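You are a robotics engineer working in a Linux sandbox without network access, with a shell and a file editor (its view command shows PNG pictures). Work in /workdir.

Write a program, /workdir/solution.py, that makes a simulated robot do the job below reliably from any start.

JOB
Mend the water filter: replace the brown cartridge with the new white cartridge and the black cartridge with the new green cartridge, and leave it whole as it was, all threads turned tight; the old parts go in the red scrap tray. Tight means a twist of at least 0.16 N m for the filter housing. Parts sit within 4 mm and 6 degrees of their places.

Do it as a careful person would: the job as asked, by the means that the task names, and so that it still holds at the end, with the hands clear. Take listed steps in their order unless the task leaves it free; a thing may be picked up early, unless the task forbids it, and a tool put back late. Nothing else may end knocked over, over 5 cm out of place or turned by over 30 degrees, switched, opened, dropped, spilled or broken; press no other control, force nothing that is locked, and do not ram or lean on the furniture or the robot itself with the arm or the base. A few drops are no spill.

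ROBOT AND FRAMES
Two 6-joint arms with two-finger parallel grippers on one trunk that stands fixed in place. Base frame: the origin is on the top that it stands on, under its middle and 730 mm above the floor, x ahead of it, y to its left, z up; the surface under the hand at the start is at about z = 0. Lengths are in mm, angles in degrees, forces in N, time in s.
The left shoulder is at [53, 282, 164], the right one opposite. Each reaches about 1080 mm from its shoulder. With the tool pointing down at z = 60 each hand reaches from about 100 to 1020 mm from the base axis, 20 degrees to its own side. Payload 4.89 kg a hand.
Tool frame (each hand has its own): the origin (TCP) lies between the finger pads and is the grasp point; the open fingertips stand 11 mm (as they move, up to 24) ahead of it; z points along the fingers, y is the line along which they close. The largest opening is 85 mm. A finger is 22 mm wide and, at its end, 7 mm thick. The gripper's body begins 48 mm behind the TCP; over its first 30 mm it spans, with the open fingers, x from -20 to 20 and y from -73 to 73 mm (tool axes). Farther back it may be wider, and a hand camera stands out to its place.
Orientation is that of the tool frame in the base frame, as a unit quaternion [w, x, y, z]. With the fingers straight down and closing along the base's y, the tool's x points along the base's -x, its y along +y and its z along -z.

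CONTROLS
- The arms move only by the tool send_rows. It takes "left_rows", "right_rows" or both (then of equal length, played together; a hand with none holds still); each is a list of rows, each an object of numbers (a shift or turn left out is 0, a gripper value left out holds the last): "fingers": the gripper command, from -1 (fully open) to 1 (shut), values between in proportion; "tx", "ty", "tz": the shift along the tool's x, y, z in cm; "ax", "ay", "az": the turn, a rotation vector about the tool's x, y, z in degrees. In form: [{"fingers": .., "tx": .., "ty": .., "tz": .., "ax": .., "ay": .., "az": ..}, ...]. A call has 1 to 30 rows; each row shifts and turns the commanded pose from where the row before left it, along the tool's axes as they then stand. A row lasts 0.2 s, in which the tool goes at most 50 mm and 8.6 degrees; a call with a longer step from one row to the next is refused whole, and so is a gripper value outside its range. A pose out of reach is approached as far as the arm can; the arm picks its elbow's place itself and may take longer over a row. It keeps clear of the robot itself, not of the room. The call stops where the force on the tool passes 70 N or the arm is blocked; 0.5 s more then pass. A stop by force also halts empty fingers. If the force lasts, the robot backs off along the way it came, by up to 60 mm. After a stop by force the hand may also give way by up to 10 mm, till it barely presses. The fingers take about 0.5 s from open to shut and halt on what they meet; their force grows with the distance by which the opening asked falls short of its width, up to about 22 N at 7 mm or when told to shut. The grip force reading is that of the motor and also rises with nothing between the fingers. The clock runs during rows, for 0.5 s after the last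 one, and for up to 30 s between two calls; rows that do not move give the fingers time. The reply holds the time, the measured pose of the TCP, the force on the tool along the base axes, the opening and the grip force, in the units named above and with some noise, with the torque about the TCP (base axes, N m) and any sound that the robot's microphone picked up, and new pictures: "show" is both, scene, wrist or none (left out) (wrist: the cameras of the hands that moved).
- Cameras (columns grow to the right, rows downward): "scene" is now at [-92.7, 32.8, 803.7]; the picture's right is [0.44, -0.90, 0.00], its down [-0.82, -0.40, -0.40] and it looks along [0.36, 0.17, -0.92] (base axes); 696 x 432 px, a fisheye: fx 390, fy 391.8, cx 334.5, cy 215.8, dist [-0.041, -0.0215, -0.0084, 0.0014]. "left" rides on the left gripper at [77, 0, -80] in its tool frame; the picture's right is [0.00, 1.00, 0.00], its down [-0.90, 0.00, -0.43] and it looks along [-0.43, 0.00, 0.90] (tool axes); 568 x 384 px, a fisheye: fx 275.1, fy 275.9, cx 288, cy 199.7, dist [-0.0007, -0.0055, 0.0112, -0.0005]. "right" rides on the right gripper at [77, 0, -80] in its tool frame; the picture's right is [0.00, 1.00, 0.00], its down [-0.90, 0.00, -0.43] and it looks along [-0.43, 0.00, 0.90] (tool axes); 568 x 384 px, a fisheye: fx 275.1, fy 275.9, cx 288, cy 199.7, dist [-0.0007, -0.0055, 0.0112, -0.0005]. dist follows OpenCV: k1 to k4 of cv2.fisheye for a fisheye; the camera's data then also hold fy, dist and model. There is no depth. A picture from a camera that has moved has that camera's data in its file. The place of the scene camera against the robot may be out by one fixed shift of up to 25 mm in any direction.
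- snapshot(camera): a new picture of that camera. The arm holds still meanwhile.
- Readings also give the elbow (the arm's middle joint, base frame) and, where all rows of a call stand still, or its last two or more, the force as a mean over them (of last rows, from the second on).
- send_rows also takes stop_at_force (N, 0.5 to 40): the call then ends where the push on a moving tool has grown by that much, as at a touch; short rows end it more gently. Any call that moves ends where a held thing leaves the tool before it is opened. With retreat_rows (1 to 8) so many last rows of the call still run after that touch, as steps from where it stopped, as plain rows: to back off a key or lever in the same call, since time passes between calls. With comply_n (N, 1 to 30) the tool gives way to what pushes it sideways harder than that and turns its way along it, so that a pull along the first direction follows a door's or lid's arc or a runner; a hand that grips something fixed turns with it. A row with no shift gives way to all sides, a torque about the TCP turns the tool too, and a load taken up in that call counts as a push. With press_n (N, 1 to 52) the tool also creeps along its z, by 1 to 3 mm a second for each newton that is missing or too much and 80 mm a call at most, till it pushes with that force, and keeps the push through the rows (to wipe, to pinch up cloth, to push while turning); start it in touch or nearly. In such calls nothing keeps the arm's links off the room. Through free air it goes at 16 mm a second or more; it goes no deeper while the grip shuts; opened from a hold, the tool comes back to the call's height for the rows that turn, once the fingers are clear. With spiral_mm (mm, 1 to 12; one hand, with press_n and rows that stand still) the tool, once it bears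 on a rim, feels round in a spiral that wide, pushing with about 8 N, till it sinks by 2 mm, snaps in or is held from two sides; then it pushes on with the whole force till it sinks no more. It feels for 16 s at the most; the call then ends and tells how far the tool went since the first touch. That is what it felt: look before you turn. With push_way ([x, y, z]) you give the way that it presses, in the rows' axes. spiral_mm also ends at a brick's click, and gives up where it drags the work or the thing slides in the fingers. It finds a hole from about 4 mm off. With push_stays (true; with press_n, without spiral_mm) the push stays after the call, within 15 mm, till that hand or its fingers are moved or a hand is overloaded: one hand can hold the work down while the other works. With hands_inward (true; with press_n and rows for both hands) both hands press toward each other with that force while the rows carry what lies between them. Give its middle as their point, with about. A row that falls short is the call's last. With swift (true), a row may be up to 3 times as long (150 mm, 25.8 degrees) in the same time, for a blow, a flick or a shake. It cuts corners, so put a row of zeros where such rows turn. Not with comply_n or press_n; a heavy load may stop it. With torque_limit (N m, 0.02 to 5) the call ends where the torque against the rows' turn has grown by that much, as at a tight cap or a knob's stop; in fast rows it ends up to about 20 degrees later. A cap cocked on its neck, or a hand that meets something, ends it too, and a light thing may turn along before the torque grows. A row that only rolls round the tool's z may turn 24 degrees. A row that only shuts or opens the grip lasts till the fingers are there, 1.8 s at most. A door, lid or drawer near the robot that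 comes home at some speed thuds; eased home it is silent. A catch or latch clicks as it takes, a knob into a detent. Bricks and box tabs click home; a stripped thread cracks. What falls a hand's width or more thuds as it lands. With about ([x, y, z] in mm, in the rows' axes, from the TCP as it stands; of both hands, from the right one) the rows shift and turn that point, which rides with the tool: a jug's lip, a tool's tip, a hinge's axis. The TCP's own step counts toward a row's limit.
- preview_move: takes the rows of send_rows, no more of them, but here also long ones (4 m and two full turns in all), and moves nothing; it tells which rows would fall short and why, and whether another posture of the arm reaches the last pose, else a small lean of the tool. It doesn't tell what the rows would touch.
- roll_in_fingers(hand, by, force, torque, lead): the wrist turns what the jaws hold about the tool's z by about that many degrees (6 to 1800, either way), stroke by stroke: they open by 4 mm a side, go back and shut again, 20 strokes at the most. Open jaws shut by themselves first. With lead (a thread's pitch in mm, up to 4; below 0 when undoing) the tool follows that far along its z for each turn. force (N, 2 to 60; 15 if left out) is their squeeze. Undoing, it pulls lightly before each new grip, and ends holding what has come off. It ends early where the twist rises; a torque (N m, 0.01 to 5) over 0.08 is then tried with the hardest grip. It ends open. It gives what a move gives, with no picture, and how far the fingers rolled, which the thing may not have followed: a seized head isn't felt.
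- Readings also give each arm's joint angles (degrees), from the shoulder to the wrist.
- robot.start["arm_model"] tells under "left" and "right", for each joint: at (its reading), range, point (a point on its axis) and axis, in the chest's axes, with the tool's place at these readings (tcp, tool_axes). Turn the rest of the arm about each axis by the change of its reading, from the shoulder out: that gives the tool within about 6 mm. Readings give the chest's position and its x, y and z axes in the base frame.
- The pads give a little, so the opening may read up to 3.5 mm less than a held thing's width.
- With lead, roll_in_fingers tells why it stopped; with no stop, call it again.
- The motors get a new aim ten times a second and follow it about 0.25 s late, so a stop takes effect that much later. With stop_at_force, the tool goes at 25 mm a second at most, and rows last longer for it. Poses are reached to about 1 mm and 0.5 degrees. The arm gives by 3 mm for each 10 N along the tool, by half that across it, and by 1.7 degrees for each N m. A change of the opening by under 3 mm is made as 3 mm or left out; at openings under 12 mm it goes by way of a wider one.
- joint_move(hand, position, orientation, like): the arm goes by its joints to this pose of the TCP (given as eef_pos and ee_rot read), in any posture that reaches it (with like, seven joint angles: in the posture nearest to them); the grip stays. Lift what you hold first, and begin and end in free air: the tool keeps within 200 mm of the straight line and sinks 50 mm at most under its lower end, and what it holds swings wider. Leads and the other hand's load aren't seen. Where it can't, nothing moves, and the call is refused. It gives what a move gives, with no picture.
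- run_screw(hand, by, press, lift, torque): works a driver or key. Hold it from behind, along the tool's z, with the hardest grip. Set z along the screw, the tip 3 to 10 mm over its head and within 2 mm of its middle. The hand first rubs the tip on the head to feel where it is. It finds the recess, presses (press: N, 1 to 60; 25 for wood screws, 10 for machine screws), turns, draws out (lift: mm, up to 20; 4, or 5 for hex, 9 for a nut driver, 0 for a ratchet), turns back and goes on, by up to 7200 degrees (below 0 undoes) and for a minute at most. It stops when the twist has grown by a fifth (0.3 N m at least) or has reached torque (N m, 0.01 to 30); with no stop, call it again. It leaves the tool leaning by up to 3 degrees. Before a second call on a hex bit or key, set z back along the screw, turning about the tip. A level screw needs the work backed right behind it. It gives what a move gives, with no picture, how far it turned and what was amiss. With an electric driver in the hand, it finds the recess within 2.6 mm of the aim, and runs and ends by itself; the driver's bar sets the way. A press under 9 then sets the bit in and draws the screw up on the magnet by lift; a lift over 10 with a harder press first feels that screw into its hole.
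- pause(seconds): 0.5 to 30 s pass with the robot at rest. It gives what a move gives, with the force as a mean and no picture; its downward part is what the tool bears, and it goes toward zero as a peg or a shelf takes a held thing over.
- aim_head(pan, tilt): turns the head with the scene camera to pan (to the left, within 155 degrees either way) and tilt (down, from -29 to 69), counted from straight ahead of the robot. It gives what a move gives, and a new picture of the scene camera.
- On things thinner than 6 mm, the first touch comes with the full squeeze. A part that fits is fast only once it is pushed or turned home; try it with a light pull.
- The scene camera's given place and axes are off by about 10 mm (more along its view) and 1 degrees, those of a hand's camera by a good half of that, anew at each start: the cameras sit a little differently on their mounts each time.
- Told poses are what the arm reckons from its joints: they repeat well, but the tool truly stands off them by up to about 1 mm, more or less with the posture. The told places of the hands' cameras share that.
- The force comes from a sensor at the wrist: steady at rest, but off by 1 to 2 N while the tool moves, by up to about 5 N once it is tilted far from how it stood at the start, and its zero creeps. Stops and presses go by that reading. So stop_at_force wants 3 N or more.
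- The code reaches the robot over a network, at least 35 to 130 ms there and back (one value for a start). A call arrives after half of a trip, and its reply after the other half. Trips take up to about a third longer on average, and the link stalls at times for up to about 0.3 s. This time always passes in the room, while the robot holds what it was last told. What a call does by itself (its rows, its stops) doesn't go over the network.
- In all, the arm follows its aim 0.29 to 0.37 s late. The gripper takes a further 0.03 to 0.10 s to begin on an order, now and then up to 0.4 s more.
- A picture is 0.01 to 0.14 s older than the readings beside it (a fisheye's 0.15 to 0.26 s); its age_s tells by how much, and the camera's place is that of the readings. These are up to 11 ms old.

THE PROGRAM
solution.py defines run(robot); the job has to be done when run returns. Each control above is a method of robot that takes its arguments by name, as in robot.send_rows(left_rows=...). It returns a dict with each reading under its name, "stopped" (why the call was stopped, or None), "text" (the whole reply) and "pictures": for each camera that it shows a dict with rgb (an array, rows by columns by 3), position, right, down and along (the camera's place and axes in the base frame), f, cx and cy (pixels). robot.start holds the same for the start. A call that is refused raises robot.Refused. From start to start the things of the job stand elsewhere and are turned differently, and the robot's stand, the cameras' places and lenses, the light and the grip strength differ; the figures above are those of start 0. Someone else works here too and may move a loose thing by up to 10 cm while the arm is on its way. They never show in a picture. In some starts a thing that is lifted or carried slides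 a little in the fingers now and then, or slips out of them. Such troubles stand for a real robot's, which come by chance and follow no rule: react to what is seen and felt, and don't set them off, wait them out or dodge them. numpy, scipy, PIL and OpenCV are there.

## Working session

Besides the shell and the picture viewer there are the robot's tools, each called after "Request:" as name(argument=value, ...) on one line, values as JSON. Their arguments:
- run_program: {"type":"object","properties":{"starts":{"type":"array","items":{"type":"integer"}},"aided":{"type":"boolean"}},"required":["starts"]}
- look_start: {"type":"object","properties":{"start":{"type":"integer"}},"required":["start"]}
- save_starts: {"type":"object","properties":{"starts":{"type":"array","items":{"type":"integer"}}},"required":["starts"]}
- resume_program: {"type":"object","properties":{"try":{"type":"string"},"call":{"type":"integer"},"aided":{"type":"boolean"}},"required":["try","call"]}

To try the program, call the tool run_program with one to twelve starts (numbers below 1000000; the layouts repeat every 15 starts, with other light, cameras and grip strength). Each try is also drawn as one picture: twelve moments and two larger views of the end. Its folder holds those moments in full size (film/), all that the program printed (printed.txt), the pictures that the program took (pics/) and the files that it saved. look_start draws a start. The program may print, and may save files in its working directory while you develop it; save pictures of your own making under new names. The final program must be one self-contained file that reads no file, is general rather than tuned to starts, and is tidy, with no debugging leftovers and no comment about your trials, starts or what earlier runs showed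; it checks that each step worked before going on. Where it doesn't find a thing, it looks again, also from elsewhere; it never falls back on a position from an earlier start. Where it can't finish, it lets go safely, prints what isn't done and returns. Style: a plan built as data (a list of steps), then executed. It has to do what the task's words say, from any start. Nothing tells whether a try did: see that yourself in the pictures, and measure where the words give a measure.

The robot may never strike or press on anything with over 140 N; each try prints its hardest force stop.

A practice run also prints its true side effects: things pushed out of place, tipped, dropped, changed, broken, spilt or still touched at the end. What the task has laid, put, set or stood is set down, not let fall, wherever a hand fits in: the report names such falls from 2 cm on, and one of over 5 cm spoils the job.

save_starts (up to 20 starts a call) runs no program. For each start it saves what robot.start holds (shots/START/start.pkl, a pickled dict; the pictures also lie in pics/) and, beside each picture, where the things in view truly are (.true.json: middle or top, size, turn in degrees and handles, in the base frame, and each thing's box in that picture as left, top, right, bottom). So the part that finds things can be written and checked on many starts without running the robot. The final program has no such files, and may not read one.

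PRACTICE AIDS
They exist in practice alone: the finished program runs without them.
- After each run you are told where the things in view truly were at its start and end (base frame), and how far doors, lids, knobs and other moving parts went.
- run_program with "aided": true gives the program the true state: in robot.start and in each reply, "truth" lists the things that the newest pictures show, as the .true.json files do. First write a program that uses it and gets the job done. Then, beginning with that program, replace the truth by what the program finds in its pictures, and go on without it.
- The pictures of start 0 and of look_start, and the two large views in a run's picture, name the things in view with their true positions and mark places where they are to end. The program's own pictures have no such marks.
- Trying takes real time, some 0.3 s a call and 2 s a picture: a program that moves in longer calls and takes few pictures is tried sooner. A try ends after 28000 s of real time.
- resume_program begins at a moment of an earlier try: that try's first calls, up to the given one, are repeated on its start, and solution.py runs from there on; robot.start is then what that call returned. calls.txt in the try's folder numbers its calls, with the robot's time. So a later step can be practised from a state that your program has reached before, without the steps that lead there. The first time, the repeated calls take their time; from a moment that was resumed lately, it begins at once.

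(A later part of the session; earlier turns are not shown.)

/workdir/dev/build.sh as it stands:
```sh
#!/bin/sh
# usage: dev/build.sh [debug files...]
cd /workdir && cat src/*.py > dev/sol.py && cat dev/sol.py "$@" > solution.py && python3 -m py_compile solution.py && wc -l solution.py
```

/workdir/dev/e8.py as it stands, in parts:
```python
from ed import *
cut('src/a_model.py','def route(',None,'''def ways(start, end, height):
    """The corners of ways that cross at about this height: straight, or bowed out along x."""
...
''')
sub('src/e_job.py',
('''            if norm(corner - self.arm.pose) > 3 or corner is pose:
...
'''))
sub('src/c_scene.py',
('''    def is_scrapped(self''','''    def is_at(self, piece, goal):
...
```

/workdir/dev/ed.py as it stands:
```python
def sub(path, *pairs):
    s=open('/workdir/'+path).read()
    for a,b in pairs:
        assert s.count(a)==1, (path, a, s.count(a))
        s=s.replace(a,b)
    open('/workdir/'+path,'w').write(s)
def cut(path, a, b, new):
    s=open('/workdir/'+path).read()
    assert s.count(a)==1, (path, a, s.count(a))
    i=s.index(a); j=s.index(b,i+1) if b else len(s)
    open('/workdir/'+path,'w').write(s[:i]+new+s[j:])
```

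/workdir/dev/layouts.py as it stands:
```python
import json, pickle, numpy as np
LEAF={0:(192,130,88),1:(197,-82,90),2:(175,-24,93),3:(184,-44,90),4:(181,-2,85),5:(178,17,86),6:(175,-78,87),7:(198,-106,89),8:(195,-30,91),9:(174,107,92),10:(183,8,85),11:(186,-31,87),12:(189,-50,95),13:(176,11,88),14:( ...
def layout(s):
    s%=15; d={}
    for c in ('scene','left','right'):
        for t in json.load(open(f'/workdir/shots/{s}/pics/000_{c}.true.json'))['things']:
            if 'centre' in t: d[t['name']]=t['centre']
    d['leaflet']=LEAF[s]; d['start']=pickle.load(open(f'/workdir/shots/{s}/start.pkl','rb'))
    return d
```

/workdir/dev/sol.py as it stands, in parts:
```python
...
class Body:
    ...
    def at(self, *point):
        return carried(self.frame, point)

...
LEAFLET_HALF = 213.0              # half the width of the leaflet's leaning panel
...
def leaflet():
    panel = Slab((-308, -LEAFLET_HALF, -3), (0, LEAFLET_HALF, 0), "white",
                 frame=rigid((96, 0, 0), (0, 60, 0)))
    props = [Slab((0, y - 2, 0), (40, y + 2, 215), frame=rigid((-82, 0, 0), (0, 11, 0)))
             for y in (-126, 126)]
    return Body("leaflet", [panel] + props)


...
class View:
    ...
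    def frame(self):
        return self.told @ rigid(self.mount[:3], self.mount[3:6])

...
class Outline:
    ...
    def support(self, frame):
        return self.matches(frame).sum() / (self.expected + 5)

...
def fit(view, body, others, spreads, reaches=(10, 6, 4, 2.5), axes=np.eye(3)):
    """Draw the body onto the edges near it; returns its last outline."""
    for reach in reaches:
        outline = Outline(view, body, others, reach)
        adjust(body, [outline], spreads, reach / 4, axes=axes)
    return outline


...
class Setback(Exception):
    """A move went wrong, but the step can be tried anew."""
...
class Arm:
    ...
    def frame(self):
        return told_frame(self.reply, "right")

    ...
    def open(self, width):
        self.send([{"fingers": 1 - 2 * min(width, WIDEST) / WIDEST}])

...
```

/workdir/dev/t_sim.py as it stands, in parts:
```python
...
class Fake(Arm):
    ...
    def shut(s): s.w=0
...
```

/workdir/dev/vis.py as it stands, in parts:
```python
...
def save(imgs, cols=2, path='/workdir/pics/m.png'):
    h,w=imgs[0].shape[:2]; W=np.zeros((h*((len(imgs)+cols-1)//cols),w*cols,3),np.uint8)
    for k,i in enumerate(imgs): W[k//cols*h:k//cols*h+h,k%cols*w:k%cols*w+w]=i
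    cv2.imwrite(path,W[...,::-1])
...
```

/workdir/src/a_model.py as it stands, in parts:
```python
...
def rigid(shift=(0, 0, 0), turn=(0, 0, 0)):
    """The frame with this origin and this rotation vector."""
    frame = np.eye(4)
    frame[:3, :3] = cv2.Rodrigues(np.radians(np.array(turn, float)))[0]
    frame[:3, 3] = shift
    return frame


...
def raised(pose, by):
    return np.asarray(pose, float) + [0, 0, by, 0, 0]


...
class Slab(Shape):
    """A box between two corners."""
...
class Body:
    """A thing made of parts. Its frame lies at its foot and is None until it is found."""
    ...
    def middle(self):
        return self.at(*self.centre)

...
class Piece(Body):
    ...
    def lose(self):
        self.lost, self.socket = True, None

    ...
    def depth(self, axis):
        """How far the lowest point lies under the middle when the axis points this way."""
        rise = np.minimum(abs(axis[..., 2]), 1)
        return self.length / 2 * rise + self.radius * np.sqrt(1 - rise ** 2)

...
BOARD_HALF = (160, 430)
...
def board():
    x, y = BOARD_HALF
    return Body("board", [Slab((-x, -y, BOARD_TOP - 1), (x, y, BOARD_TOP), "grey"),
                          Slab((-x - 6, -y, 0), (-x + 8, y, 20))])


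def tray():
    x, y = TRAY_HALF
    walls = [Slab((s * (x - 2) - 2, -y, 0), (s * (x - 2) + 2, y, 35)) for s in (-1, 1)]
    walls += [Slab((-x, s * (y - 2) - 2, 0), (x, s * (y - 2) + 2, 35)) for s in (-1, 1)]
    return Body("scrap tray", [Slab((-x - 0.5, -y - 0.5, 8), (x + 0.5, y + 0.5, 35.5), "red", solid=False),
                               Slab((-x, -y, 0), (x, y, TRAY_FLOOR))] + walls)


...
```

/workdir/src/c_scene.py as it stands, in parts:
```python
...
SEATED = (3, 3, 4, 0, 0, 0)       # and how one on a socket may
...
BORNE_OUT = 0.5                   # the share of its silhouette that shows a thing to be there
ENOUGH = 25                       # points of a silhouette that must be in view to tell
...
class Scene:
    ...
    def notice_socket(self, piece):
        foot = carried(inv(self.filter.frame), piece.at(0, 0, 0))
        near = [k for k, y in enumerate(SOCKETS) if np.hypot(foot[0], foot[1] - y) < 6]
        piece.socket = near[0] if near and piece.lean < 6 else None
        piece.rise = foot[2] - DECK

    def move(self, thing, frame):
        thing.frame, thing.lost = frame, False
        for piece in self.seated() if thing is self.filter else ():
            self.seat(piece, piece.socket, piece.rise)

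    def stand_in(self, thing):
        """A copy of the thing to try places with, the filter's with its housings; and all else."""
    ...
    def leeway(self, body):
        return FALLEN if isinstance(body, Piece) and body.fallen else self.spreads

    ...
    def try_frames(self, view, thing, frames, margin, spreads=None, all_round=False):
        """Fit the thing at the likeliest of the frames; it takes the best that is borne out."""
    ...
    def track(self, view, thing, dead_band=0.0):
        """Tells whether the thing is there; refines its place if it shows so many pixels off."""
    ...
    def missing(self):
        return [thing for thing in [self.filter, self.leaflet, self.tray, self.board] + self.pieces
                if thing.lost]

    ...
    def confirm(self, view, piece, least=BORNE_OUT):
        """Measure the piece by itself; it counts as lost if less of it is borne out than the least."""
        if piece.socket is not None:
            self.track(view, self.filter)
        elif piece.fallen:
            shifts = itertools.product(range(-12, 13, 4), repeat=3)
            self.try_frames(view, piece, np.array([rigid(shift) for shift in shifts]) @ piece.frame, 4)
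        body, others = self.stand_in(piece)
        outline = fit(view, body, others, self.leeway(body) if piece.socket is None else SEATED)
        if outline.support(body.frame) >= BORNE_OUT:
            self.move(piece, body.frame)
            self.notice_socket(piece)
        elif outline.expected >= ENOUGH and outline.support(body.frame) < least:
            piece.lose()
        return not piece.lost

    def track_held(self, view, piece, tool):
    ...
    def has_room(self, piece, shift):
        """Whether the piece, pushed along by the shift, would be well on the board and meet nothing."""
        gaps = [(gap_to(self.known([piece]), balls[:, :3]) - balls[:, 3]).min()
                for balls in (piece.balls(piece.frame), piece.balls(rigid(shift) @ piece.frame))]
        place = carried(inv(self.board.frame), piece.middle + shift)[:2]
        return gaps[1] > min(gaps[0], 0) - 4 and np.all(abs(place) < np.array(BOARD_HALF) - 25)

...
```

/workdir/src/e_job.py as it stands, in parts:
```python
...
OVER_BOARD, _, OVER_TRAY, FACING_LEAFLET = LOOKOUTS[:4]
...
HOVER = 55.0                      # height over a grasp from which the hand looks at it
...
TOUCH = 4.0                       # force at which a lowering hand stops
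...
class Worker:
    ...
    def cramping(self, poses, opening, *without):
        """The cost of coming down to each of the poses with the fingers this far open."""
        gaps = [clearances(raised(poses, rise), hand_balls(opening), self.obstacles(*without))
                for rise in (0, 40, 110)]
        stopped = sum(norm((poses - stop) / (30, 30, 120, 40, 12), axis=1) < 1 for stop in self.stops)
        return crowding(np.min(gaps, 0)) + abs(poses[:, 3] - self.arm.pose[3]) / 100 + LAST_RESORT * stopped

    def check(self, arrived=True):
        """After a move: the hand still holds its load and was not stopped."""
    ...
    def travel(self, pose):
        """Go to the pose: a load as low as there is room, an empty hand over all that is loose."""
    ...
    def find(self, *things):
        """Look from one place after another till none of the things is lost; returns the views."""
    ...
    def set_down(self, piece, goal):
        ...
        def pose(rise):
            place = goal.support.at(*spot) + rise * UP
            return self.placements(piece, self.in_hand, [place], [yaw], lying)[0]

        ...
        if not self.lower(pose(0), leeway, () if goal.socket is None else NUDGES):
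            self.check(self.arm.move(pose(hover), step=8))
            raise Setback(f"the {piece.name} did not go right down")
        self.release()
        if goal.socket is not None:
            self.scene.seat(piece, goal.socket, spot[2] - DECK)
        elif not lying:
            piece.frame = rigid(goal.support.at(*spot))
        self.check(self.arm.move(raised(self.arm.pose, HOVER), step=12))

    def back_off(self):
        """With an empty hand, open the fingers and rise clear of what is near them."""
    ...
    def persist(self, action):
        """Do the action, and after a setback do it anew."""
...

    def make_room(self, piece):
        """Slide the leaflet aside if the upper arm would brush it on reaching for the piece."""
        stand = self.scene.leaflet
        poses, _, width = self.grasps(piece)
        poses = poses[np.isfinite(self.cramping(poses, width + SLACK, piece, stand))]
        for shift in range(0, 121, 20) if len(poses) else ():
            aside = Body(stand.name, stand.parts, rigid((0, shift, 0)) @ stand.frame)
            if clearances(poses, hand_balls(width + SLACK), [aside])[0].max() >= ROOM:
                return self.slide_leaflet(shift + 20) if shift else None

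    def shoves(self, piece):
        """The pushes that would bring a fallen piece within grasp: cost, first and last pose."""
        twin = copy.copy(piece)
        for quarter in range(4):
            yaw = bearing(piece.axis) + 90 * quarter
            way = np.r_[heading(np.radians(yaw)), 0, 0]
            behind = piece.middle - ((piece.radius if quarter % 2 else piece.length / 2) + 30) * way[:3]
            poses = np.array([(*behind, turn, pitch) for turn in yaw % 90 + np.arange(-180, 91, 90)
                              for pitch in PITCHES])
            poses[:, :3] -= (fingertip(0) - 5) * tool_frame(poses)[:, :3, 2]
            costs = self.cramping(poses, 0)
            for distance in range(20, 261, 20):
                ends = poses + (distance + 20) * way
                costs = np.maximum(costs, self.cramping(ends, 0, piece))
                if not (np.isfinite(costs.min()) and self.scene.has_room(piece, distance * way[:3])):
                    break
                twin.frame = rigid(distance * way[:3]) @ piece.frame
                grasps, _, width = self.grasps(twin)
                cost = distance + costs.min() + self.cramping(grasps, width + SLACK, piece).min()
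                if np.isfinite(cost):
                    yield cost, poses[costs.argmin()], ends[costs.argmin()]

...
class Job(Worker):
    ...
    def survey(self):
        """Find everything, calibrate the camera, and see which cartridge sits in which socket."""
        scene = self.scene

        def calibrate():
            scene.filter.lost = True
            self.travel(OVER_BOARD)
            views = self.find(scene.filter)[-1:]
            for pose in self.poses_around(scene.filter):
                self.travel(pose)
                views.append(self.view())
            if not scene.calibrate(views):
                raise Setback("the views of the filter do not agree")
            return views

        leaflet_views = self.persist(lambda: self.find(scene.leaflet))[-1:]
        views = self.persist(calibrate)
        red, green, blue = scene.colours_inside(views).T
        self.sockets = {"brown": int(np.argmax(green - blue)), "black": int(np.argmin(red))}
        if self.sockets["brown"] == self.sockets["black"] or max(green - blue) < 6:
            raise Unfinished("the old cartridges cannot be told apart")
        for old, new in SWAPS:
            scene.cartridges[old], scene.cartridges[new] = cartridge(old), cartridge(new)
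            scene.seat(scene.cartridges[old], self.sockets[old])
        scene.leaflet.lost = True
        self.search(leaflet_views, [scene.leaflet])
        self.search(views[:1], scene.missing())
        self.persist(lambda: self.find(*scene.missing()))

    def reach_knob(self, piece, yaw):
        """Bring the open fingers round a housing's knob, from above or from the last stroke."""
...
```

View /workdir/runs/031_start85/film.png

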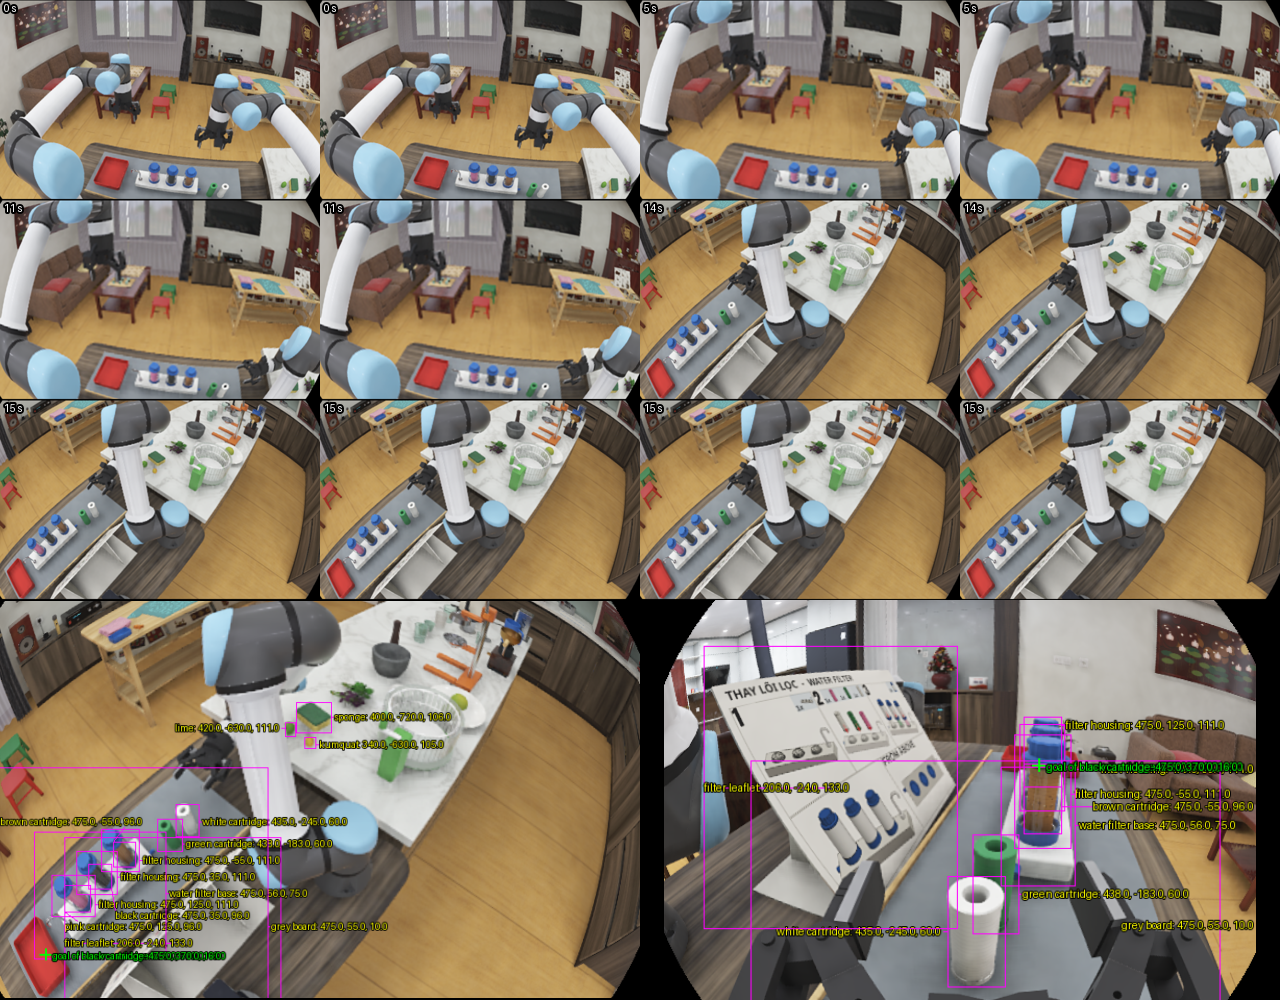

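View /workdir/runs/031_start85/pics/010_scene.png

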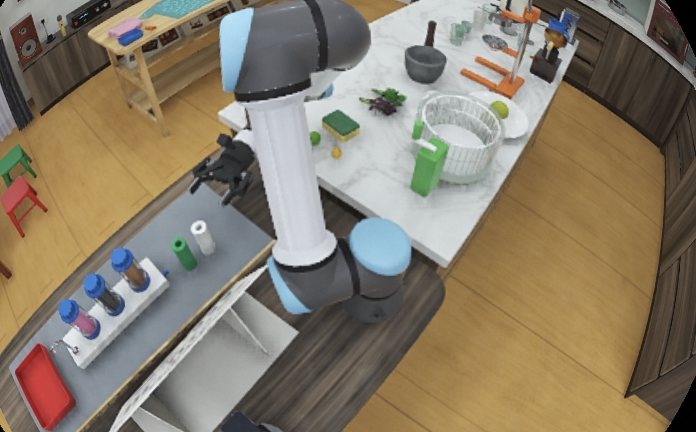

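```bash
cd /workdir && cat runs/031_start85/pics/010_scene.json; ls shots | tr '\n' ' '; ls dev
```

```text
{"position": [-98.7, -72.9, 820.9], "right": [-0.7654, -0.6435, 0.0], "down": [-0.5265, 0.6262, -0.575], "along": [0.37, -0.4401, -0.8182], "f": 390.0, "cx": 334.5, "cy": 215.8, "fy": 391.8, "dist": [-0.041, -0.0215, -0.0084, 0.0014], "model": "fisheye", "age_s": 0.219}0 1 10 11 12 13 14 2 3 4 5 6 7 8 9 base.py
brief.sh
build.sh
debug.py
e1.py
e2.py
e3.py
e4.py
e5.py
e6.py
e7.py
e8.py
ed.py
layouts.py
load.py
measure.py
mont.py
ov.py
ov2.py
replay.py
sol.py
t1.py
t_black.py
t_blk.py
t_board.py
t_false.py
t_find.py
t_held.py
t_leaf.py
t_leaf2.py
t_leaf3.py
t_leaf4.py
t_lean.py
t_lean2.py
t_lean3.py
t_lie.py
t_lie2.py
t_mix.py
t_park.py
t_plan.py
t_plan2.py
t_plan3.py
t_push.py
t_rand.py
t_reg.py
t_reg2.py
t_res.py
t_rev.py
t_room.py
t_safe.py
t_shove.py
t_shove2.py
t_show.py
t_sim.py
t_sup.py
t_survey.py
t_vis.py
t_way.py
t_way2.py
t_x.py
vis.py
x_drops.py
x_lay.py
x_mishap.py
x_stuck.py
x_tight.py
x_wrist.py
```

```bash
cd /workdir && cat > dev/bp.py <<'E'
import json,sys,numpy as np,cv2
def bp(js,px,z):
    c=json.load(open(js)); K=np.array([[c['f'],0,c['cx']],[0,c['fy'],c['cy']],[0,0,1]])
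    u=cv2.fisheye.undistortPoints(np.array([[px]],float),K,np.array(c['dist']))[0,0]
    d=u[0]*np.array(c['right'])+u[1]*np.array(c['down'])+np.array(c['along']); p=np.array(c['position'])
    return (p+d*(z-p[2])/d[2]).round()
E
python3 - <<'E'
import sys; sys.path.insert(0,'/workdir/dev')
from bp import bp
j='/workdir/runs/031_start85/pics/010_scene.json'
for n,px,z in (('corner near',(446,262),90),('edge',(380,218),90),('edge2',(322,183),90),('corner far',(220,113),90),('lime',(314,137),111),('kumq',(336,152),105),('sponge',(341,122),110),('soap foot',(423,192),90),('basket',(460,150),90),('white top',(201,225),107),('table edge',(190,168),0),('table r',(443,285),0)):
    print(n,bp(j,px,z))
E
grep -l -i "counter\|lime\|kumquat\|sponge" shots/*/*.json shots/*/pics/*.true.json 2>/dev/null | head; python3 - <<'E'
import json,glob,collections
names=collections.defaultdict(list)
for f in glob.glob('/workdir/shots/*/**/*.true.json',recursive=True):
    d=json.load(open(f))
    for t in (d if isinstance(d,list) else d.get('things',[])):
        names[t['name']].append(t.get('centre') or t.get('top'))
for k,v in names.items(): print(k,len(v),v[:3])
E
```

```text
corner near [ -34. -529.   90.]
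edge [ 148. -528.   90.]
edge2 [ 318. -521.   90.]
corner far [ 741. -533.   90.]
lime [ 427. -614.  111.]
kumq [ 350. -613.  105.]
sponge [ 411. -707.  110.]
soap foot [ 112. -660.   90.]
basket [ 109. -857.   90.]
white top [ 443. -239.  107.]
table edge [ 717. -369.    0.]
table r [ -54. -527.    0.]
white cartridge 45 [[616.0, -319.0, 60.0], [616.0, -319.0, 60.0], [616.0, -319.0, 60.0]]
green cartridge 45 [[380.0, -140.0, 60.0], [380.0, -140.0, 60.0], [380.0, -140.0, 60.0]]
pink cartridge 45 [[475.0, 25.0, 96.0], [475.0, 25.0, 96.0], [475.0, 25.0, 96.0]]
filter housing 135 [[475.0, -155.0, 111.0], [475.0, -65.0, 111.0], [475.0, 25.0, 111.0]]
brown cartridge 45 [[475.0, -155.0, 96.0], [475.0, -155.0, 96.0], [475.0, -155.0, 96.0]]
black cartridge 45 [[475.0, -65.0, 96.0], [475.0, -65.0, 96.0], [475.0, -65.0, 96.0]]
purifier scrap 45 [[475.0, 270.0, 16.0], [475.0, 270.0, 16.0], [475.0, 270.0, 16.0]]
red scrap tray 45 [[475.0, 270.0, 30.0], [475.0, 270.0, 30.0], [475.0, 270.0, 30.0]]
water filter base 45 [[475.0, -44.0, 75.0], [475.0, -44.0, 75.0], [475.0, -44.0, 75.0]]
grey board 45 [[475.0, -45.0, 10.0], [475.0, -45.0, 10.0], [475.0, -45.0, 10.0]]
filter leaflet 15 [[184.0, -44.0, 133.0], [184.0, -44.0, 133.0], [184.0, -44.0, 133.0]]
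```

```bash
cd /workdir && python3 - <<'E'
import json,glob
from PIL import Image
ims=[]
for k in (0,1,2,10,13,14):
    d=json.load(open(glob.glob(f'shots/{k}/**/*scene.true.json',recursive=True)[0]))
    T=d if isinstance(d,list) else d['things']
    ym=[t['centre'][1] for t in T if t['name']=='black cartridge']
    f=glob.glob(f'shots/{k}/**/*right.png',recursive=True)[0]
    print(k,ym,f,json.load(open(f[:-3]+'json'))['position'])
    ims.append(Image.open(f))
W=Image.new('RGB',(568*3,384*2))
for i,m in enumerate(ims): W.paste(m,(568*(i%3),384*(i//3)))
W.save('pics/right_starts.png')
E
```

```text
0 [35.0] shots/0/pics/000_right.png [502.1, -206.6, 411.4]
1 [35.0] shots/1/pics/000_right.png [464.5, -148.3, 424.9]
2 [35.0] shots/2/pics/000_right.png [447.6, -199.1, 383.9]
10 [35.0] shots/10/pics/000_right.png [454.5, -184.4, 445.8]
13 [35.0] shots/13/pics/000_right.png [460.2, -163.3, 458.3]
14 [-65.0] shots/14/pics/000_right.png [506.9, -261.8, 462.6]
```

View /workdir/pics/right_starts.png

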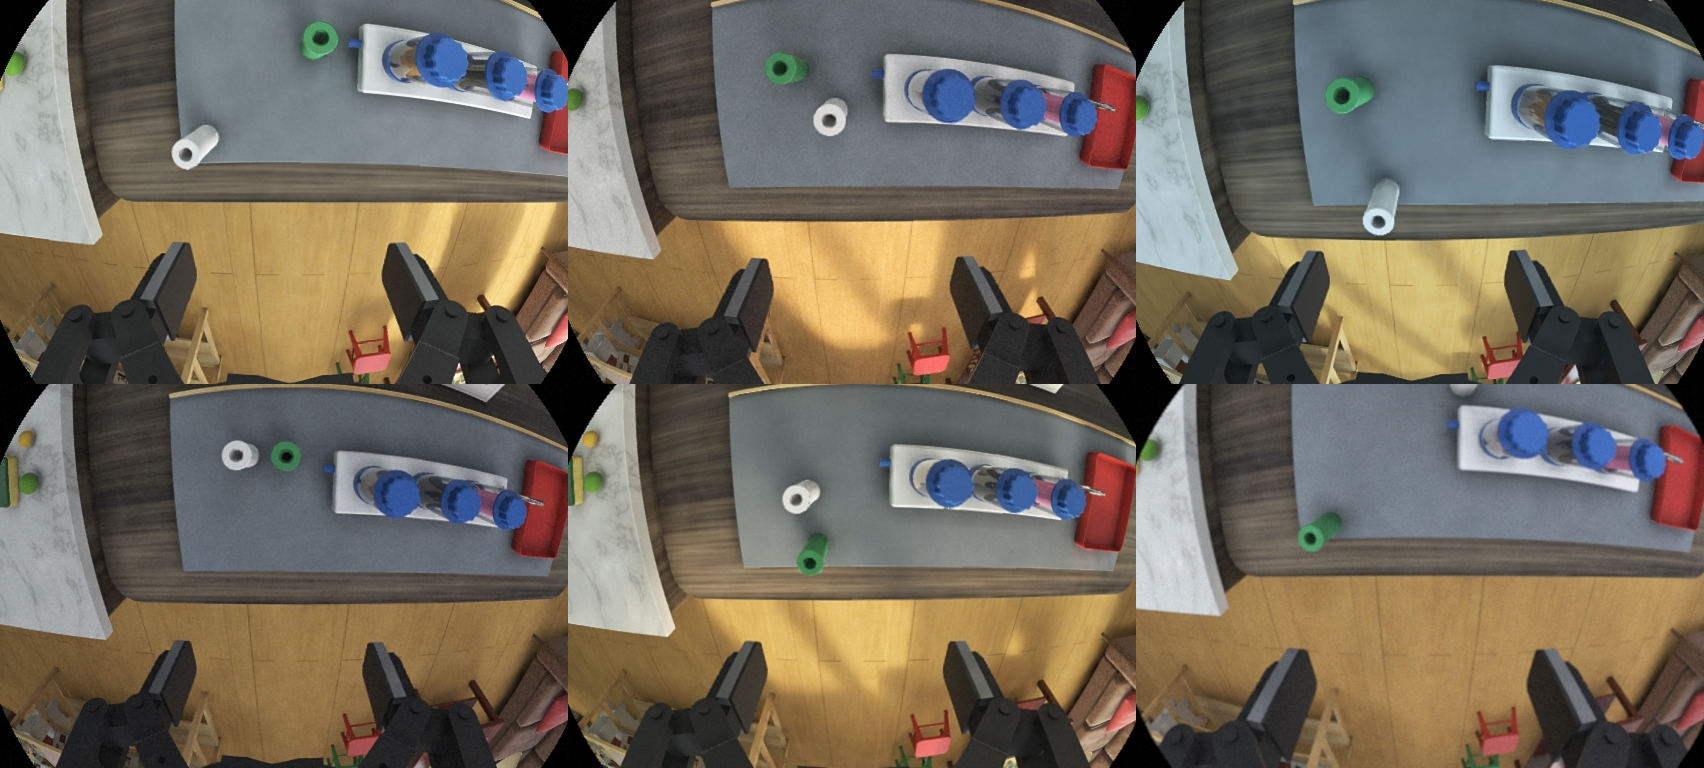

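```bash
cd /workdir && python3 - <<'E'
import sys; sys.path.insert(0,'/workdir/dev')
from bp import bp
for k,pts in ((0,[(101,235),(68,100)]),(1,[(660-568,250),(622-568,100)]),(2,[(1238-1136,272),(1186-1136,100)]),(10,[(112,630-384),(73,100)]),(13,[(675-568,628-384),(637-568,100)]),(14,[(1228-1136,608-384),(1197-1136,100)])):
    print(k,[bp(f'/workdir/shots/{k}/pics/000_right.json',p,90) for p in pts])
E
cat dev/t_sim.py dev/t_shove.py dev/t_rand.py
```

```text
0 [array([ 720., -519.,   90.]), array([ 498., -521.,   90.])]
1 [array([ 727., -514.,   90.]), array([ 453., -512.,   90.])]
2 [array([ 724., -518.,   90.]), array([ 437., -526.,   90.])]
10 [array([ 720., -511.,   90.]), array([ 452., -521.,   90.])]
13 [array([ 731., -515.,   90.]), array([ 455., -523.,   90.])]
14 [array([ 737., -639.,   90.]), array([ 499., -645.,   90.])]
"""ideal kinematic run of the plan: planner failures, least gaps, carrying heights"""
from vis import *
import sol, io, contextlib
from layouts import layout
class Fake(Arm):
    def __init__(s,job,d): s.job=job; s.pose=np.r_[d['start']['right_eef_pos'],0,0]; s.w=85.; s.gaps={}; s.high=0
    frame=property(lambda s: tool_frame(s.pose)); opening=property(lambda s:s.w)
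    def open(s,w): s.w=min(w,85)
    def shut(s): s.w=0
    def rest(s,**o): pass
    def rebase(s): pass
    def settle(s,p,pt=None): s.move(p)
    def raise_left(s): return Body("left hand", [Slab((-110, -80, -20), (60, 160, 400))], rigid((437,286,630)))
    def move(s,pose,step=30,turn=7.5,**o):
        touch=step==1 and o.get('stop_at_force')==TOUCH
        if touch: pose=raised(pose,7)
        if s.job.going or (step==6 and s.job.held is None):
            P=between(s.pose,pose,8,6); B=s.job.obstacles(*([s.job.target] if not s.job.going else [])); g=clearances(P,s.job.balls(),B).min(1)
            if True:
                for b,x in zip([b.name for b in B]+['table','reach'],g):
                    if x<s.gaps.get(b,(99,))[0]: s.gaps[b]=(round(x),s.job.title)
            if s.job.held is not None and s.job.held not in s.job.scene.housings: s.high=max(s.high,(tool_frame(pose)@s.job.in_hand)[2,3])
        s.pose=np.array(pose,float); return not touch
class Sim(Job):
    def __init__(s,d):
        s.scene=sc=Scene(); s.fixtures=[]; s.stops=[]; s.held=s.in_hand=s.width=s.target=None; s.leaflet_shift=0; s.pushing=False; s.pushes=[]
        s.arm=Fake(s,d); s.d=d; ym=d['black cartridge'][1]
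        for t,f in ((sc.board,(475,ym+20,0)),(sc.filter,(475,ym,12)),(sc.tray,(475,ym+335,12))): sc.move(t,rigid(f))
        sc.move(sc.leaflet,rigid((*d['leaflet'][:2],0),(0,0,d['leaflet'][2]-90)))
        s.sockets={'brown':0,'black':1}
        for o,n in SWAPS:
            sc.cartridges[o],sc.cartridges[n]=cartridge(o),cartridge(n); sc.seat(sc.cartridges[o],s.sockets[o]); sc.move(sc.cartridges[n],rigid((*d[n+' cartridge'][:2],12)))
        sc.confirm=sc.track=sc.in_view=lambda *a: True
    going=False
    def travel(s,p):
        s.going=True
        try: Job.travel(s,p)
        finally: s.going=False
    def view(s): pass
    look=view
    def find(s,*t):
        for x in t: x.lost=False
    def grip(s,p,w): s.arm.shut=lambda: setattr(s.arm,'w',w); Job.grip(s,p,w); del s.arm.shut
    def approach(s,p,*a): s.target=p; Job.approach(s,p,*a)
    def slide_leaflet(s,by): s.pushing=True; s.pushes.append((round(by),s.title[8:13],[h.middle[:2].round().tolist() for h in s.scene.housings if h.socket is None]) if by>0 else round(by)); Job.slide_leaflet(s,by); s.pushing=False
    def pulls_free(s): return True
    def survey(s):
        for p in s.poses_around(s.scene.filter): s.travel(p)
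    def tighten(s,c):
        p=s.housing_of(c); s.reach_knob(p,STROKE[1]); s.grip(p,KNOB_WIDTH); s.stroke(p,-280,12); s.release(); s.scene.seat(p,p.socket); s.back_off()
def one(k,rng=None):
    d=layout(k); ym=d['black cartridge'][1]
    if rng is not None:
        for n,o in (('white','green'),('green','white')):
            while True:
                a=rng.uniform(0,7); q=np.array(d[n+' cartridge'][:2])+rng.uniform(30,100)*np.array([np.cos(a),np.sin(a)])
                if 345<q[0]<615 and q[1]>ym-390 and (abs(q[0]-475)>85 or q[1]<ym-200) and norm(q-d[o+' cartridge'][:2])>55: break
            d[n+' cartridge']=q.round()
    j=Sim(d); t=time.process_time(); res='ok'; out=io.StringIO()
    with contextlib.redirect_stdout(out):
        for j.title,step,*a in PLAN:
            try: getattr(j,step.__name__)(*a)
            except (Unfinished,Setback) as e: res=f'FAIL {j.title}: {e}'; break
    print(k,res,d['white cartridge'][:2],d['green cartridge'][:2],j.pushes,'high %.0f'%j.arm.high,{k:(v[0],v[1][:18]) for k,v in j.arm.gaps.items() if v[0]<12 and not k.startswith('housing') or v[0]<6},out.getvalue().count('again') or '','%.0fs'%(time.process_time()-t),flush=True)
if __name__=='__main__':
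    for k in map(int,sys.argv[1:]): one(k,np.random.default_rng(k) if k>=15 else None)
"""lying pieces near the filter: share that can be gripped at once, after a shove, not at all"""
from t_sim import *
def case(k):
    rng=np.random.default_rng(k); d=layout(k); j=Sim(d); sc=j.scene; j.title=''
    j.fixtures.append(j.arm.raise_left()); j.arm.pose=OVER_BOARD.copy()
    s=int(rng.integers(2)); h=sc.housings[s]
    if s==1:
        sc.move(sc.cartridges['brown'],rigid(sc.tray.at(-20,-10,4))); sc.cartridges['brown'].socket=None; sc.seat(sc.cartridges['white'],0)
    p=h
    if rng.random()<0.5:
        g=sc.on_board(h); h.socket=None; sc.move(h,rigid(sc.board.at(*g.spots[0]))); p=sc.cartridges[('brown','black')[s]]
    p.socket=None
    while True:
        a=rng.choice([rng.uniform(0,7),rng.choice([-1,1])*np.pi/2+rng.normal(0,0.2)]); q=sc.filter.at(rng.choice([-1,1])*rng.uniform(65,125),rng.uniform(-170,150),0)[:2]; ax=heading(np.array(a))
        p.frame=along(np.r_[q,12+p.radius]-ax*p.length/2,ax); B=p.balls(p.frame)
        if all((o.distance(B[:,:3])-B[:,3]).min()>-1.5 for o in sc.known([p])): break
    t=time.process_time(); poses,_,w=j.grasps(p); res='direct'
    if not np.isfinite(j.cramping(poses,w+SLACK,p,sc.leaflet)).any():
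        notes=[]; shoves=j.shoves
        def sh(piece):
            S=list(shoves(piece))
            if S:
                c,a_,b_=min(S,key=lambda s:s[0]); w=(b_-a_)[:3]; notes.append(f'shove {c:.0f} {a_[3:].round()} {w[:2].round()}')
                old=j.arm.move
                def mv(pose,step=30,**o):
                    if step==4: piece.frame=rigid(w-20*unit(w))@piece.frame; j.arm.move=old
                    return old(pose,step,**o)
                j.arm.move=mv
            return S
        j.shoves=sh; out=io.StringIO()
        with contextlib.redirect_stdout(out):
            try: j.bring(p,sc.on_board); res='ok'
            except Unfinished as e: res='FAIL '+str(e)[:30]
        res+=f" {notes} {[x[0] for x in j.pushes]} tries {out.getvalue().count('again')} "+str({k:v[0] for k,v in j.arm.gaps.items() if v[0]<2})
    return f'{k} {p.name[:9]} {(q-sc.filter.middle[:2]).round()} {np.degrees(a)%180:.0f} {res} {time.process_time()-t:.0f}s'
if __name__=='__main__':
    R=[case(k) for k in range(*map(int,sys.argv[1:]))]
    print('\n'.join(r for r in R if 'direct' not in r)); print('direct',sum('direct' in r for r in R),'of',len(R))
"""ideal kinematic runs with jitter, and (odd seeds) a piece that falls over somewhere"""
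from t_sim import *
def rand(k):
    rng=np.random.default_rng(k); d=layout(k); J=lambda s,n=2: rng.uniform(-s,s,n)
    for n in ('white','green'): d[n+' cartridge']=np.array(d[n+' cartridge'][:2])+J(4)
    d['leaflet']=np.array(d['leaflet'])+np.r_[J(6),J(1.5,1)]
    j=Sim(d); sc=j.scene
    for t in (sc.board,sc.filter,sc.tray): sc.move(t,rigid((*J(3),0))@t.frame@rigid(turn=(0,0,J(1,1)[0])))
    j.arm.rebase=lambda: setattr(j.arm,'pose',j.arm.pose+np.r_[J(1,3),J(0.4,1),J(0.3,1)])
    fall=rng.integers(2,11) if k%2 else -1; note=''
    lift=j.lift
    def mlift(p):
        nonlocal fall,note
        lift(p)
        if j.n!=fall: return
        fall=-1; base=j.arm.pose[:2]
        for _ in range(200):
            a=rng.uniform(0,7); q=base+J(110); ax=heading(np.array(a)); z=sc.ground(np.array([[*q,0]]))[0]
            p.frame=along(np.r_[q,z+p.radius]-ax*p.length/2,ax); B=p.balls(p.frame); P=B[:,:3]
            if z<20 and all((o.distance(P)-B[:,3]).min()>-1.5 for o in sc.known([p])): break
        note=f'{p.name} lies at {q.round()} {np.degrees(a):.0f}'
        j.held=None; j.arm.pose=raised(j.arm.pose,10); raise Setback('slipped')
    j.lift=mlift
    t=time.process_time(); res='ok'; out=io.StringIO()
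    with contextlib.redirect_stdout(out):
        for j.n,(j.title,step,*a) in enumerate(PLAN):
            try: getattr(j,step.__name__)(*a)
            except (Unfinished,Setback) as e: res=f'FAIL {j.title[:30]}: {e}'; break
    print(k,k%15,res,note,[p if isinstance(p,int) else p[:2] for p in j.pushes] or '','high %.0f'%j.arm.high,{k:(v[0],v[1][:18]) for k,v in j.arm.gaps.items() if v[0]<4},[l[14:40] for l in out.getvalue().split('\n') if l and 'slipped' not in l][:2] or '','%.0fs'%(time.process_time()-t),flush=True)
if __name__=='__main__':
    for k in range(*map(int,sys.argv[1:])): rand(k)
```

```bash
cd /workdir
python3 - <<'E'
import sys; sys.path.insert(0,'/workdir/dev')
from ed import *
sub('src/a_model.py',
('''def tray():
''','''def counter(frame):
    """The room taken by the counter at the table's right end and by what lies on it."""
    edge = -BOARD_HALF[1] - 130
    return Body("counter", [Slab((-600, edge - 600, 0), (300, edge, 105)),
                            Slab((-600, edge - 600, 0), (300, edge - 60, 160))], frame)


def tray():
'''))
sub('src/c_scene.py',
('''        if piece.socket is not None:
            self.track(view, self.filter)
        elif piece.fallen:
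            shifts = itertools.product(range(-12, 13, 4), repeat=3)
            self.try_frames(view, piece, np.array([rigid(shift) for shift in shifts]) @ piece.frame, 4)
        body, others = self.stand_in(piece)
        outline = fit(view, body, others, self.leeway(body) if piece.socket is None else SEATED)
        if outline.support(body.frame) >= BORNE_OUT:
            self.move(piece, body.frame)
            self.notice_socket(piece)
        elif outline.expected >= ENOUGH and outline.support(body.frame) < least:
            piece.lose()
        return not piece.lost
''','''        if piece.socket is not None:
            self.track(view, self.filter)
        body, others = self.stand_in(piece)
        outline = fit(view, body, others, self.leeway(body) if piece.socket is None else SEATED)
        if outline.support(body.frame) >= BORNE_OUT:
            self.move(piece, body.frame)
            self.notice_socket(piece)
        elif outline.expected >= ENOUGH and outline.support(body.frame) < least:
            nearby = np.array([rigid(shift) for shift in itertools.product(range(-12, 13, 4), repeat=3)])
            if not (piece.fallen and self.try_frames(view, piece, nearby @ piece.frame, 4)):
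                piece.lose()
        return not piece.lost
'''))
sub('src/e_job.py',
('''        self.check(self.arm.move(raised(self.arm.pose, HOVER), step=12))

    def back_off''','''        rise = max(HOVER, piece.middle[2] + piece.depth(piece.axis) + 39 - self.arm.pose[2])
        self.check(self.arm.move(raised(self.arm.pose, rise), step=12))

    def back_off'''),
('''self.scene.has_room(piece, distance * way[:3])):''','''self.scene.has_room(piece, (distance + 20) * way[:3])):'''),
('''        self.persist(lambda: self.find(*scene.missing()))
''','''        self.persist(lambda: self.find(*scene.missing()))
        self.fixtures.append(counter(scene.board.frame))
'''))
E
grep -n "leaflet" src/e_job.py; cat dev/brief.sh; ls runs | tail -30
```

```text
20:ROOM = 12.0                       # least gap that the arm should keep from the leaflet
33:        self.leaflet_shift = 0.0
295:    def slide_leaflet(self, by):
296:        """Push the leaflet to the left by so much, with the shut fingers on its panel's edge."""
297:        stand, side = self.scene.leaflet, -np.sign(by)
302:            raise Setback("there is no room to push the leaflet")
309:        self.leaflet_shift += pushed * way[1]
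313:        self.leaflet_shift += stand.middle[1] - before[1] - pushed * way[1]
316:        """Slide the leaflet aside if the upper arm would brush it on reaching for the piece."""
317:        stand = self.scene.leaflet
323:                return self.slide_leaflet(shift + 20) if shift else None
348:        """Push a fallen piece into the open; or else move a loose neighbour, or the leaflet, away."""
360:        if piece.fallen and self.leaflet_shift < 70:
361:            return self.slide_leaflet(120 - self.leaflet_shift)
425:        leaflet_views = self.persist(lambda: self.find(scene.leaflet))[-1:]
434:        scene.leaflet.lost = True
435:        self.search(leaflet_views, [scene.leaflet])
543:    def restore_leaflet(self):
545:            self.find(self.scene.leaflet)
546:            if abs(self.leaflet_shift) > 15:
547:                self.slide_leaflet(-self.leaflet_shift)
548:            if abs(self.leaflet_shift) > 15:
549:                raise Setback("the leaflet is not back in its place")
576:            self.restore_leaflet()
590:PLAN += [("put the leaflet back if it was slid aside", Job.restore_leaflet),
#!/bin/sh
# key lines of a log
grep -E "####|@@|!!|WORK_FREE|SLIDE_LEAF|best_grasp|GRIP|LOWER|confirm|touch|heard|stopped|=====" "$1" | grep -v "@@ False" | sed 's/^ *//; s/{[^}]*}//; s/array//g; s/  */ /g' | cut -c1-${2:-150}
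027_start68
027_start69
028_start110
028_start111
028_start112
028_start113
028_start114
028_start115
028_start116
028_start117
028_start118
028_start119
028_start120
028_start121
029_start70
029_start71
029_start72
029_start73
029_start74
029_start76
029_start78
029_start81
029_start83
029_start84
030_start85
030_start86
030_start87
030_start90
030_start91
031_start85
```

```bash
cd /workdir && python3 - <<'E'
import sys; sys.path.insert(0,'/workdir/dev')
from ed import *
cut('src/e_job.py','    def slide_leaflet(self, by):','    def make_room','''    def locate_leaflet(self):
        """Measure the leaflet from in front of it; returns how far to the left it stands."""
        self.scene.leaflet.lost = True
        self.travel(FACING_LEAFLET)
        self.find(self.scene.leaflet)
        return self.scene.leaflet.middle[1]

    def slide_leaflet(self, by):
        """Push the leaflet to the left by so much, with the shut fingers on its panel's edge."""
        stand, side = self.scene.leaflet, -np.sign(by)
        before = self.locate_leaflet()
        start = stand.at(32, side * (LEAFLET_HALF + 40), 110)
        poses = np.array([(*start, yaw, pitch) for yaw in (-15, 0, 15, 30) for pitch in (30, 45)])
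        costs = self.cramping(poses, 0)
        if not np.isfinite(costs.min()):
            raise Setback("there is no room to push the leaflet")
        pose, way = poses[costs.argmin()], np.r_[-side * stand.frame[:3, 1], 0, 0]
        self.arm.shut()
        self.travel(pose)
        self.arm.move(pose + (abs(by) + 28) * way, step=4, stop_at_force=3 * TOUCH)
        pushed = max((self.arm.pose - pose) @ way - 28, 0) * way[:3]
        stand.frame = rigid(pushed) @ stand.frame
        self.leaflet_shift += pushed[1]
        self.arm.move(self.arm.pose - 28 * way, step=10)
        seen = self.locate_leaflet() - before
        self.leaflet_shift += seen - pushed[1]

''')
E
dev/build.sh && cd dev && (python3 t_sim.py 0 1 2 3 4 5 6 7 > /tmp/a.txt & python3 t_sim.py 8 9 10 11 12 13 14 > /tmp/b.txt; wait; cat /tmp/a.txt /tmp/b.txt)
```

```text
1744 solution.py
0 ok [592.0, -331.0] [461.0, -173.0] [] high 97 {'scrap tray': (9, 'put the black cart')}  7s
1 ok [510.0, -181.0] [445.0, -237.0] [] high 97 {'scrap tray': (9, 'put the black cart')}  6s
2 ok [609.0, -250.0] [460.0, -279.0] [] high 97 {'scrap tray': (9, 'put the black cart')}  6s
3 ok [616.0, -319.0] [380.0, -140.0] [(60, 'white', [[406.0, -311.0]]), -60] high 124 {'scrap tray': (9, 'put the black cart')}  6s
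4 ok [424.0, -292.0] [607.0, -252.0] [] high 97 {'scrap tray': (9, 'put the black cart')}  6s
5 ok [593.0, -82.0] [485.0, -206.0] [] high 124 {'leaflet': (10, 'put the black cart'), 'scrap tray': (9, 'put the black cart')}  7s
6 ok [516.0, -449.0] [612.0, -255.0] [(80, 'white', [[378.0, -285.0]]), -80] high 97 {'leaflet': (9, 'fit the white cart'), 'scrap tray': (9, 'put the black cart')}  5s
7 ok [532.0, -321.0] [432.0, -267.0] [] high 140 {'scrap tray': (9, 'put the black cart')}  6s
8 ok [579.0, -297.0] [571.0, -33.0] [] high 97 {'scrap tray': (9, 'put the black cart')}  6s
9 ok [534.0, -398.0] [573.0, -114.0] [] high 97 {'scrap tray': (9, 'put the black cart')}  6s
10 ok [435.0, -245.0] [438.0, -183.0] [] high 124 {'leaflet': (11, 'put the black cart'), 'scrap tray': (9, 'put the black cart')}  7s
11 ok [608.0, -323.0] [462.0, -192.0] [(40, 'white', [[406.0, -287.0]]), -40] high 97 {'scrap tray': (9, 'put the black cart'), 'left hand': (11, 'fit the white cart')}  7s
12 ok [514.0, -208.0] [379.0, 93.0] [] high 144 {'scrap tray': (9, 'put the black cart')}  6s
13 ok [501.0, -241.0] [591.0, -228.0] [] high 124 {'scrap tray': (9, 'put the black cart')}  7s
14 ok [386.0, -202.0] [606.0, -414.0] [(40, 'green', [[406.0, -311.0]]), -40] high 97 {'scrap tray': (9, 'put the black cart')}  7s
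```

```bash
cd /workdir && python3 - <<'E'
import sys; sys.path.insert(0,'/workdir/dev')
from ed import *
sub('dev/t_sim.py',("        s.sockets={'brown':0,'black':1}\n","        s.sockets={'brown':0,'black':1}; s.fixtures.append(counter(sc.board.frame))\n"))
E
cd dev && (timeout 560 python3 t_rand.py 1 61 2 > /tmp/a.txt & timeout 560 python3 t_rand.py 61 121 2 > /tmp/b.txt; wait; cat /tmp/a.txt /tmp/b.txt | cut -c1-200)
```

```text
1 1 ok housing 2 lies at [ 607. -139.] 51 [(80, 'housi'), -80] high 97 {}  28s
3 3 ok green cartridge lies at [ 381. -156.] 304 [(60, 'white'), -60] high 124 {}  37s
5 5 ok brown cartridge lies at [ 378. -166.] 179  high 159 {}  18s
7 7 ok   high 124 {}  6s
9 9 ok housing 2 lies at [ 566. -351.] 167  high 97 {}  11s
11 11 ok white cartridge lies at [ 561. -291.] 303 [(40, 'white'), -40] high 112 {}  15s
13 13 ok green cartridge lies at [ 622. -283.] 354  high 124 {}  11s
15 0 ok white cartridge lies at [ 522. -230.] 151  high 106 {}  63s
17 2 ok housing 2 lies at [573.  -6.] 66 [(40, 'white'), -40] high 97 {}  12s
19 4 ok green cartridge lies at [ 699. -279.] 337  high 112 {}  15s
21 6 ok green cartridge lies at [ 584. -307.] 376 [(80, 'white'), -80] high 112 {}  15s
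23 8 ok brown cartridge lies at [ 573. -159.] 254  high 119 {}  28s
25 10 ok   high 124 {}  7s
27 12 ok   high 97 {}  7s
29 14 FAIL unscrew the housing of the bro: there was no room to take the housing 1 housing 1 lies at [ 576. -130.] 267  high 0 {} ['there was no room to take ', 'there was no room to take '] 26s
31 1 ok   high 97 {}  6s
33 3 ok brown cartridge lies at [367. -63.] 73 [(60, 'white'), -60] high 99 {}  26s
35 5 ok   high 97 {}  7s
37 7 FAIL unscrew the housing of the bla: there was no room to take the housing 2 housing 2 lies at [ 383. -105.] 260  high 104 {'housing 2': (3, 'unscrew the housin')} ['there was no room to take ', 
39 9 ok brown cartridge lies at [ 378. -139.] 183  high 97 {'filter': (1, 'put the brown cart')}  18s
41 11 ok  [(40, 'white'), -40] high 97 {}  8s
43 13 ok housing 1 lies at [ 380. -268.] 397  high 97 {}  12s
45 0 ok housing 1 lies at [ 555. -311.] 166  high 97 {}  10s
47 2 ok white cartridge lies at [ 613. -169.] 166  high 99 {}  24s
49 4 FAIL fit the green cartridge: there is no room to take the green cartridge and set it down green cartridge lies at [ 664. -145.] 92 [(120, 'green')] high 97 {} ['there was no room to take '] 8s
51 6 ok  [(80, 'white'), -80] high 97 {}  6s
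53 8 ok housing 2 lies at [ 416. -305.] 390  high 124 {}  27s
55 10 ok housing 2 lies at [ 453. -212.] 54  high 120 {}  15s
57 12 ok housing 1 lies at [379. -47.] 109  high 144 {}  10s
59 14 FAIL fit the green cartridge: there is no clear way for the hand housing 1 lies at [ 442. -260.] 347 [(60, 'green'), (60, 'green'), (60, 'green'), (60, 'green'), (60, 'green'), (60, 'green'), (6
61 1 FAIL fit the white cartridge: the white cartridge does not stand where it was put white cartridge lies at [618. -90.] 360  high 92 {} ['the white cartridge does n', 'the white cartridge does n'] 
63 3 ok housing 2 lies at [ 575. -110.] 267 [(60, 'white'), -60] high 124 {'filter': (2, 'unscrew the housin')} ['the housing 2 does not sta'] 15s
65 5 ok black cartridge lies at [576.   9.] 72  high 160 {}  14s
67 7 ok   high 144 {}  6s
69 9 ok brown cartridge lies at [ 477. -199.] 30  high 97 {} ['the brown cartridge does n'] 23s
71 11 ok green cartridge lies at [ 421. -237.] 39 [(40, 'white'), -40] high 124 {}  28s
73 13 ok black cartridge lies at [378. -25.] 128  high 139 {}  15s
75 0 ok housing 1 lies at [ 543. -141.] 55  high 97 {'green cartridge': (3, 'unscrew the housin')}  11s
77 2 ok brown cartridge lies at [ 583. -147.] 39  high 199 {}  35s
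79 4 ok housing 1 lies at [ 386. -178.] 109  high 97 {'filter': (3, 'unscrew the housin')}  10s
81 6 ok housing 1 lies at [ 424. -283.] 171 [(80, 'white'), -80] high 97 {}  6s
```

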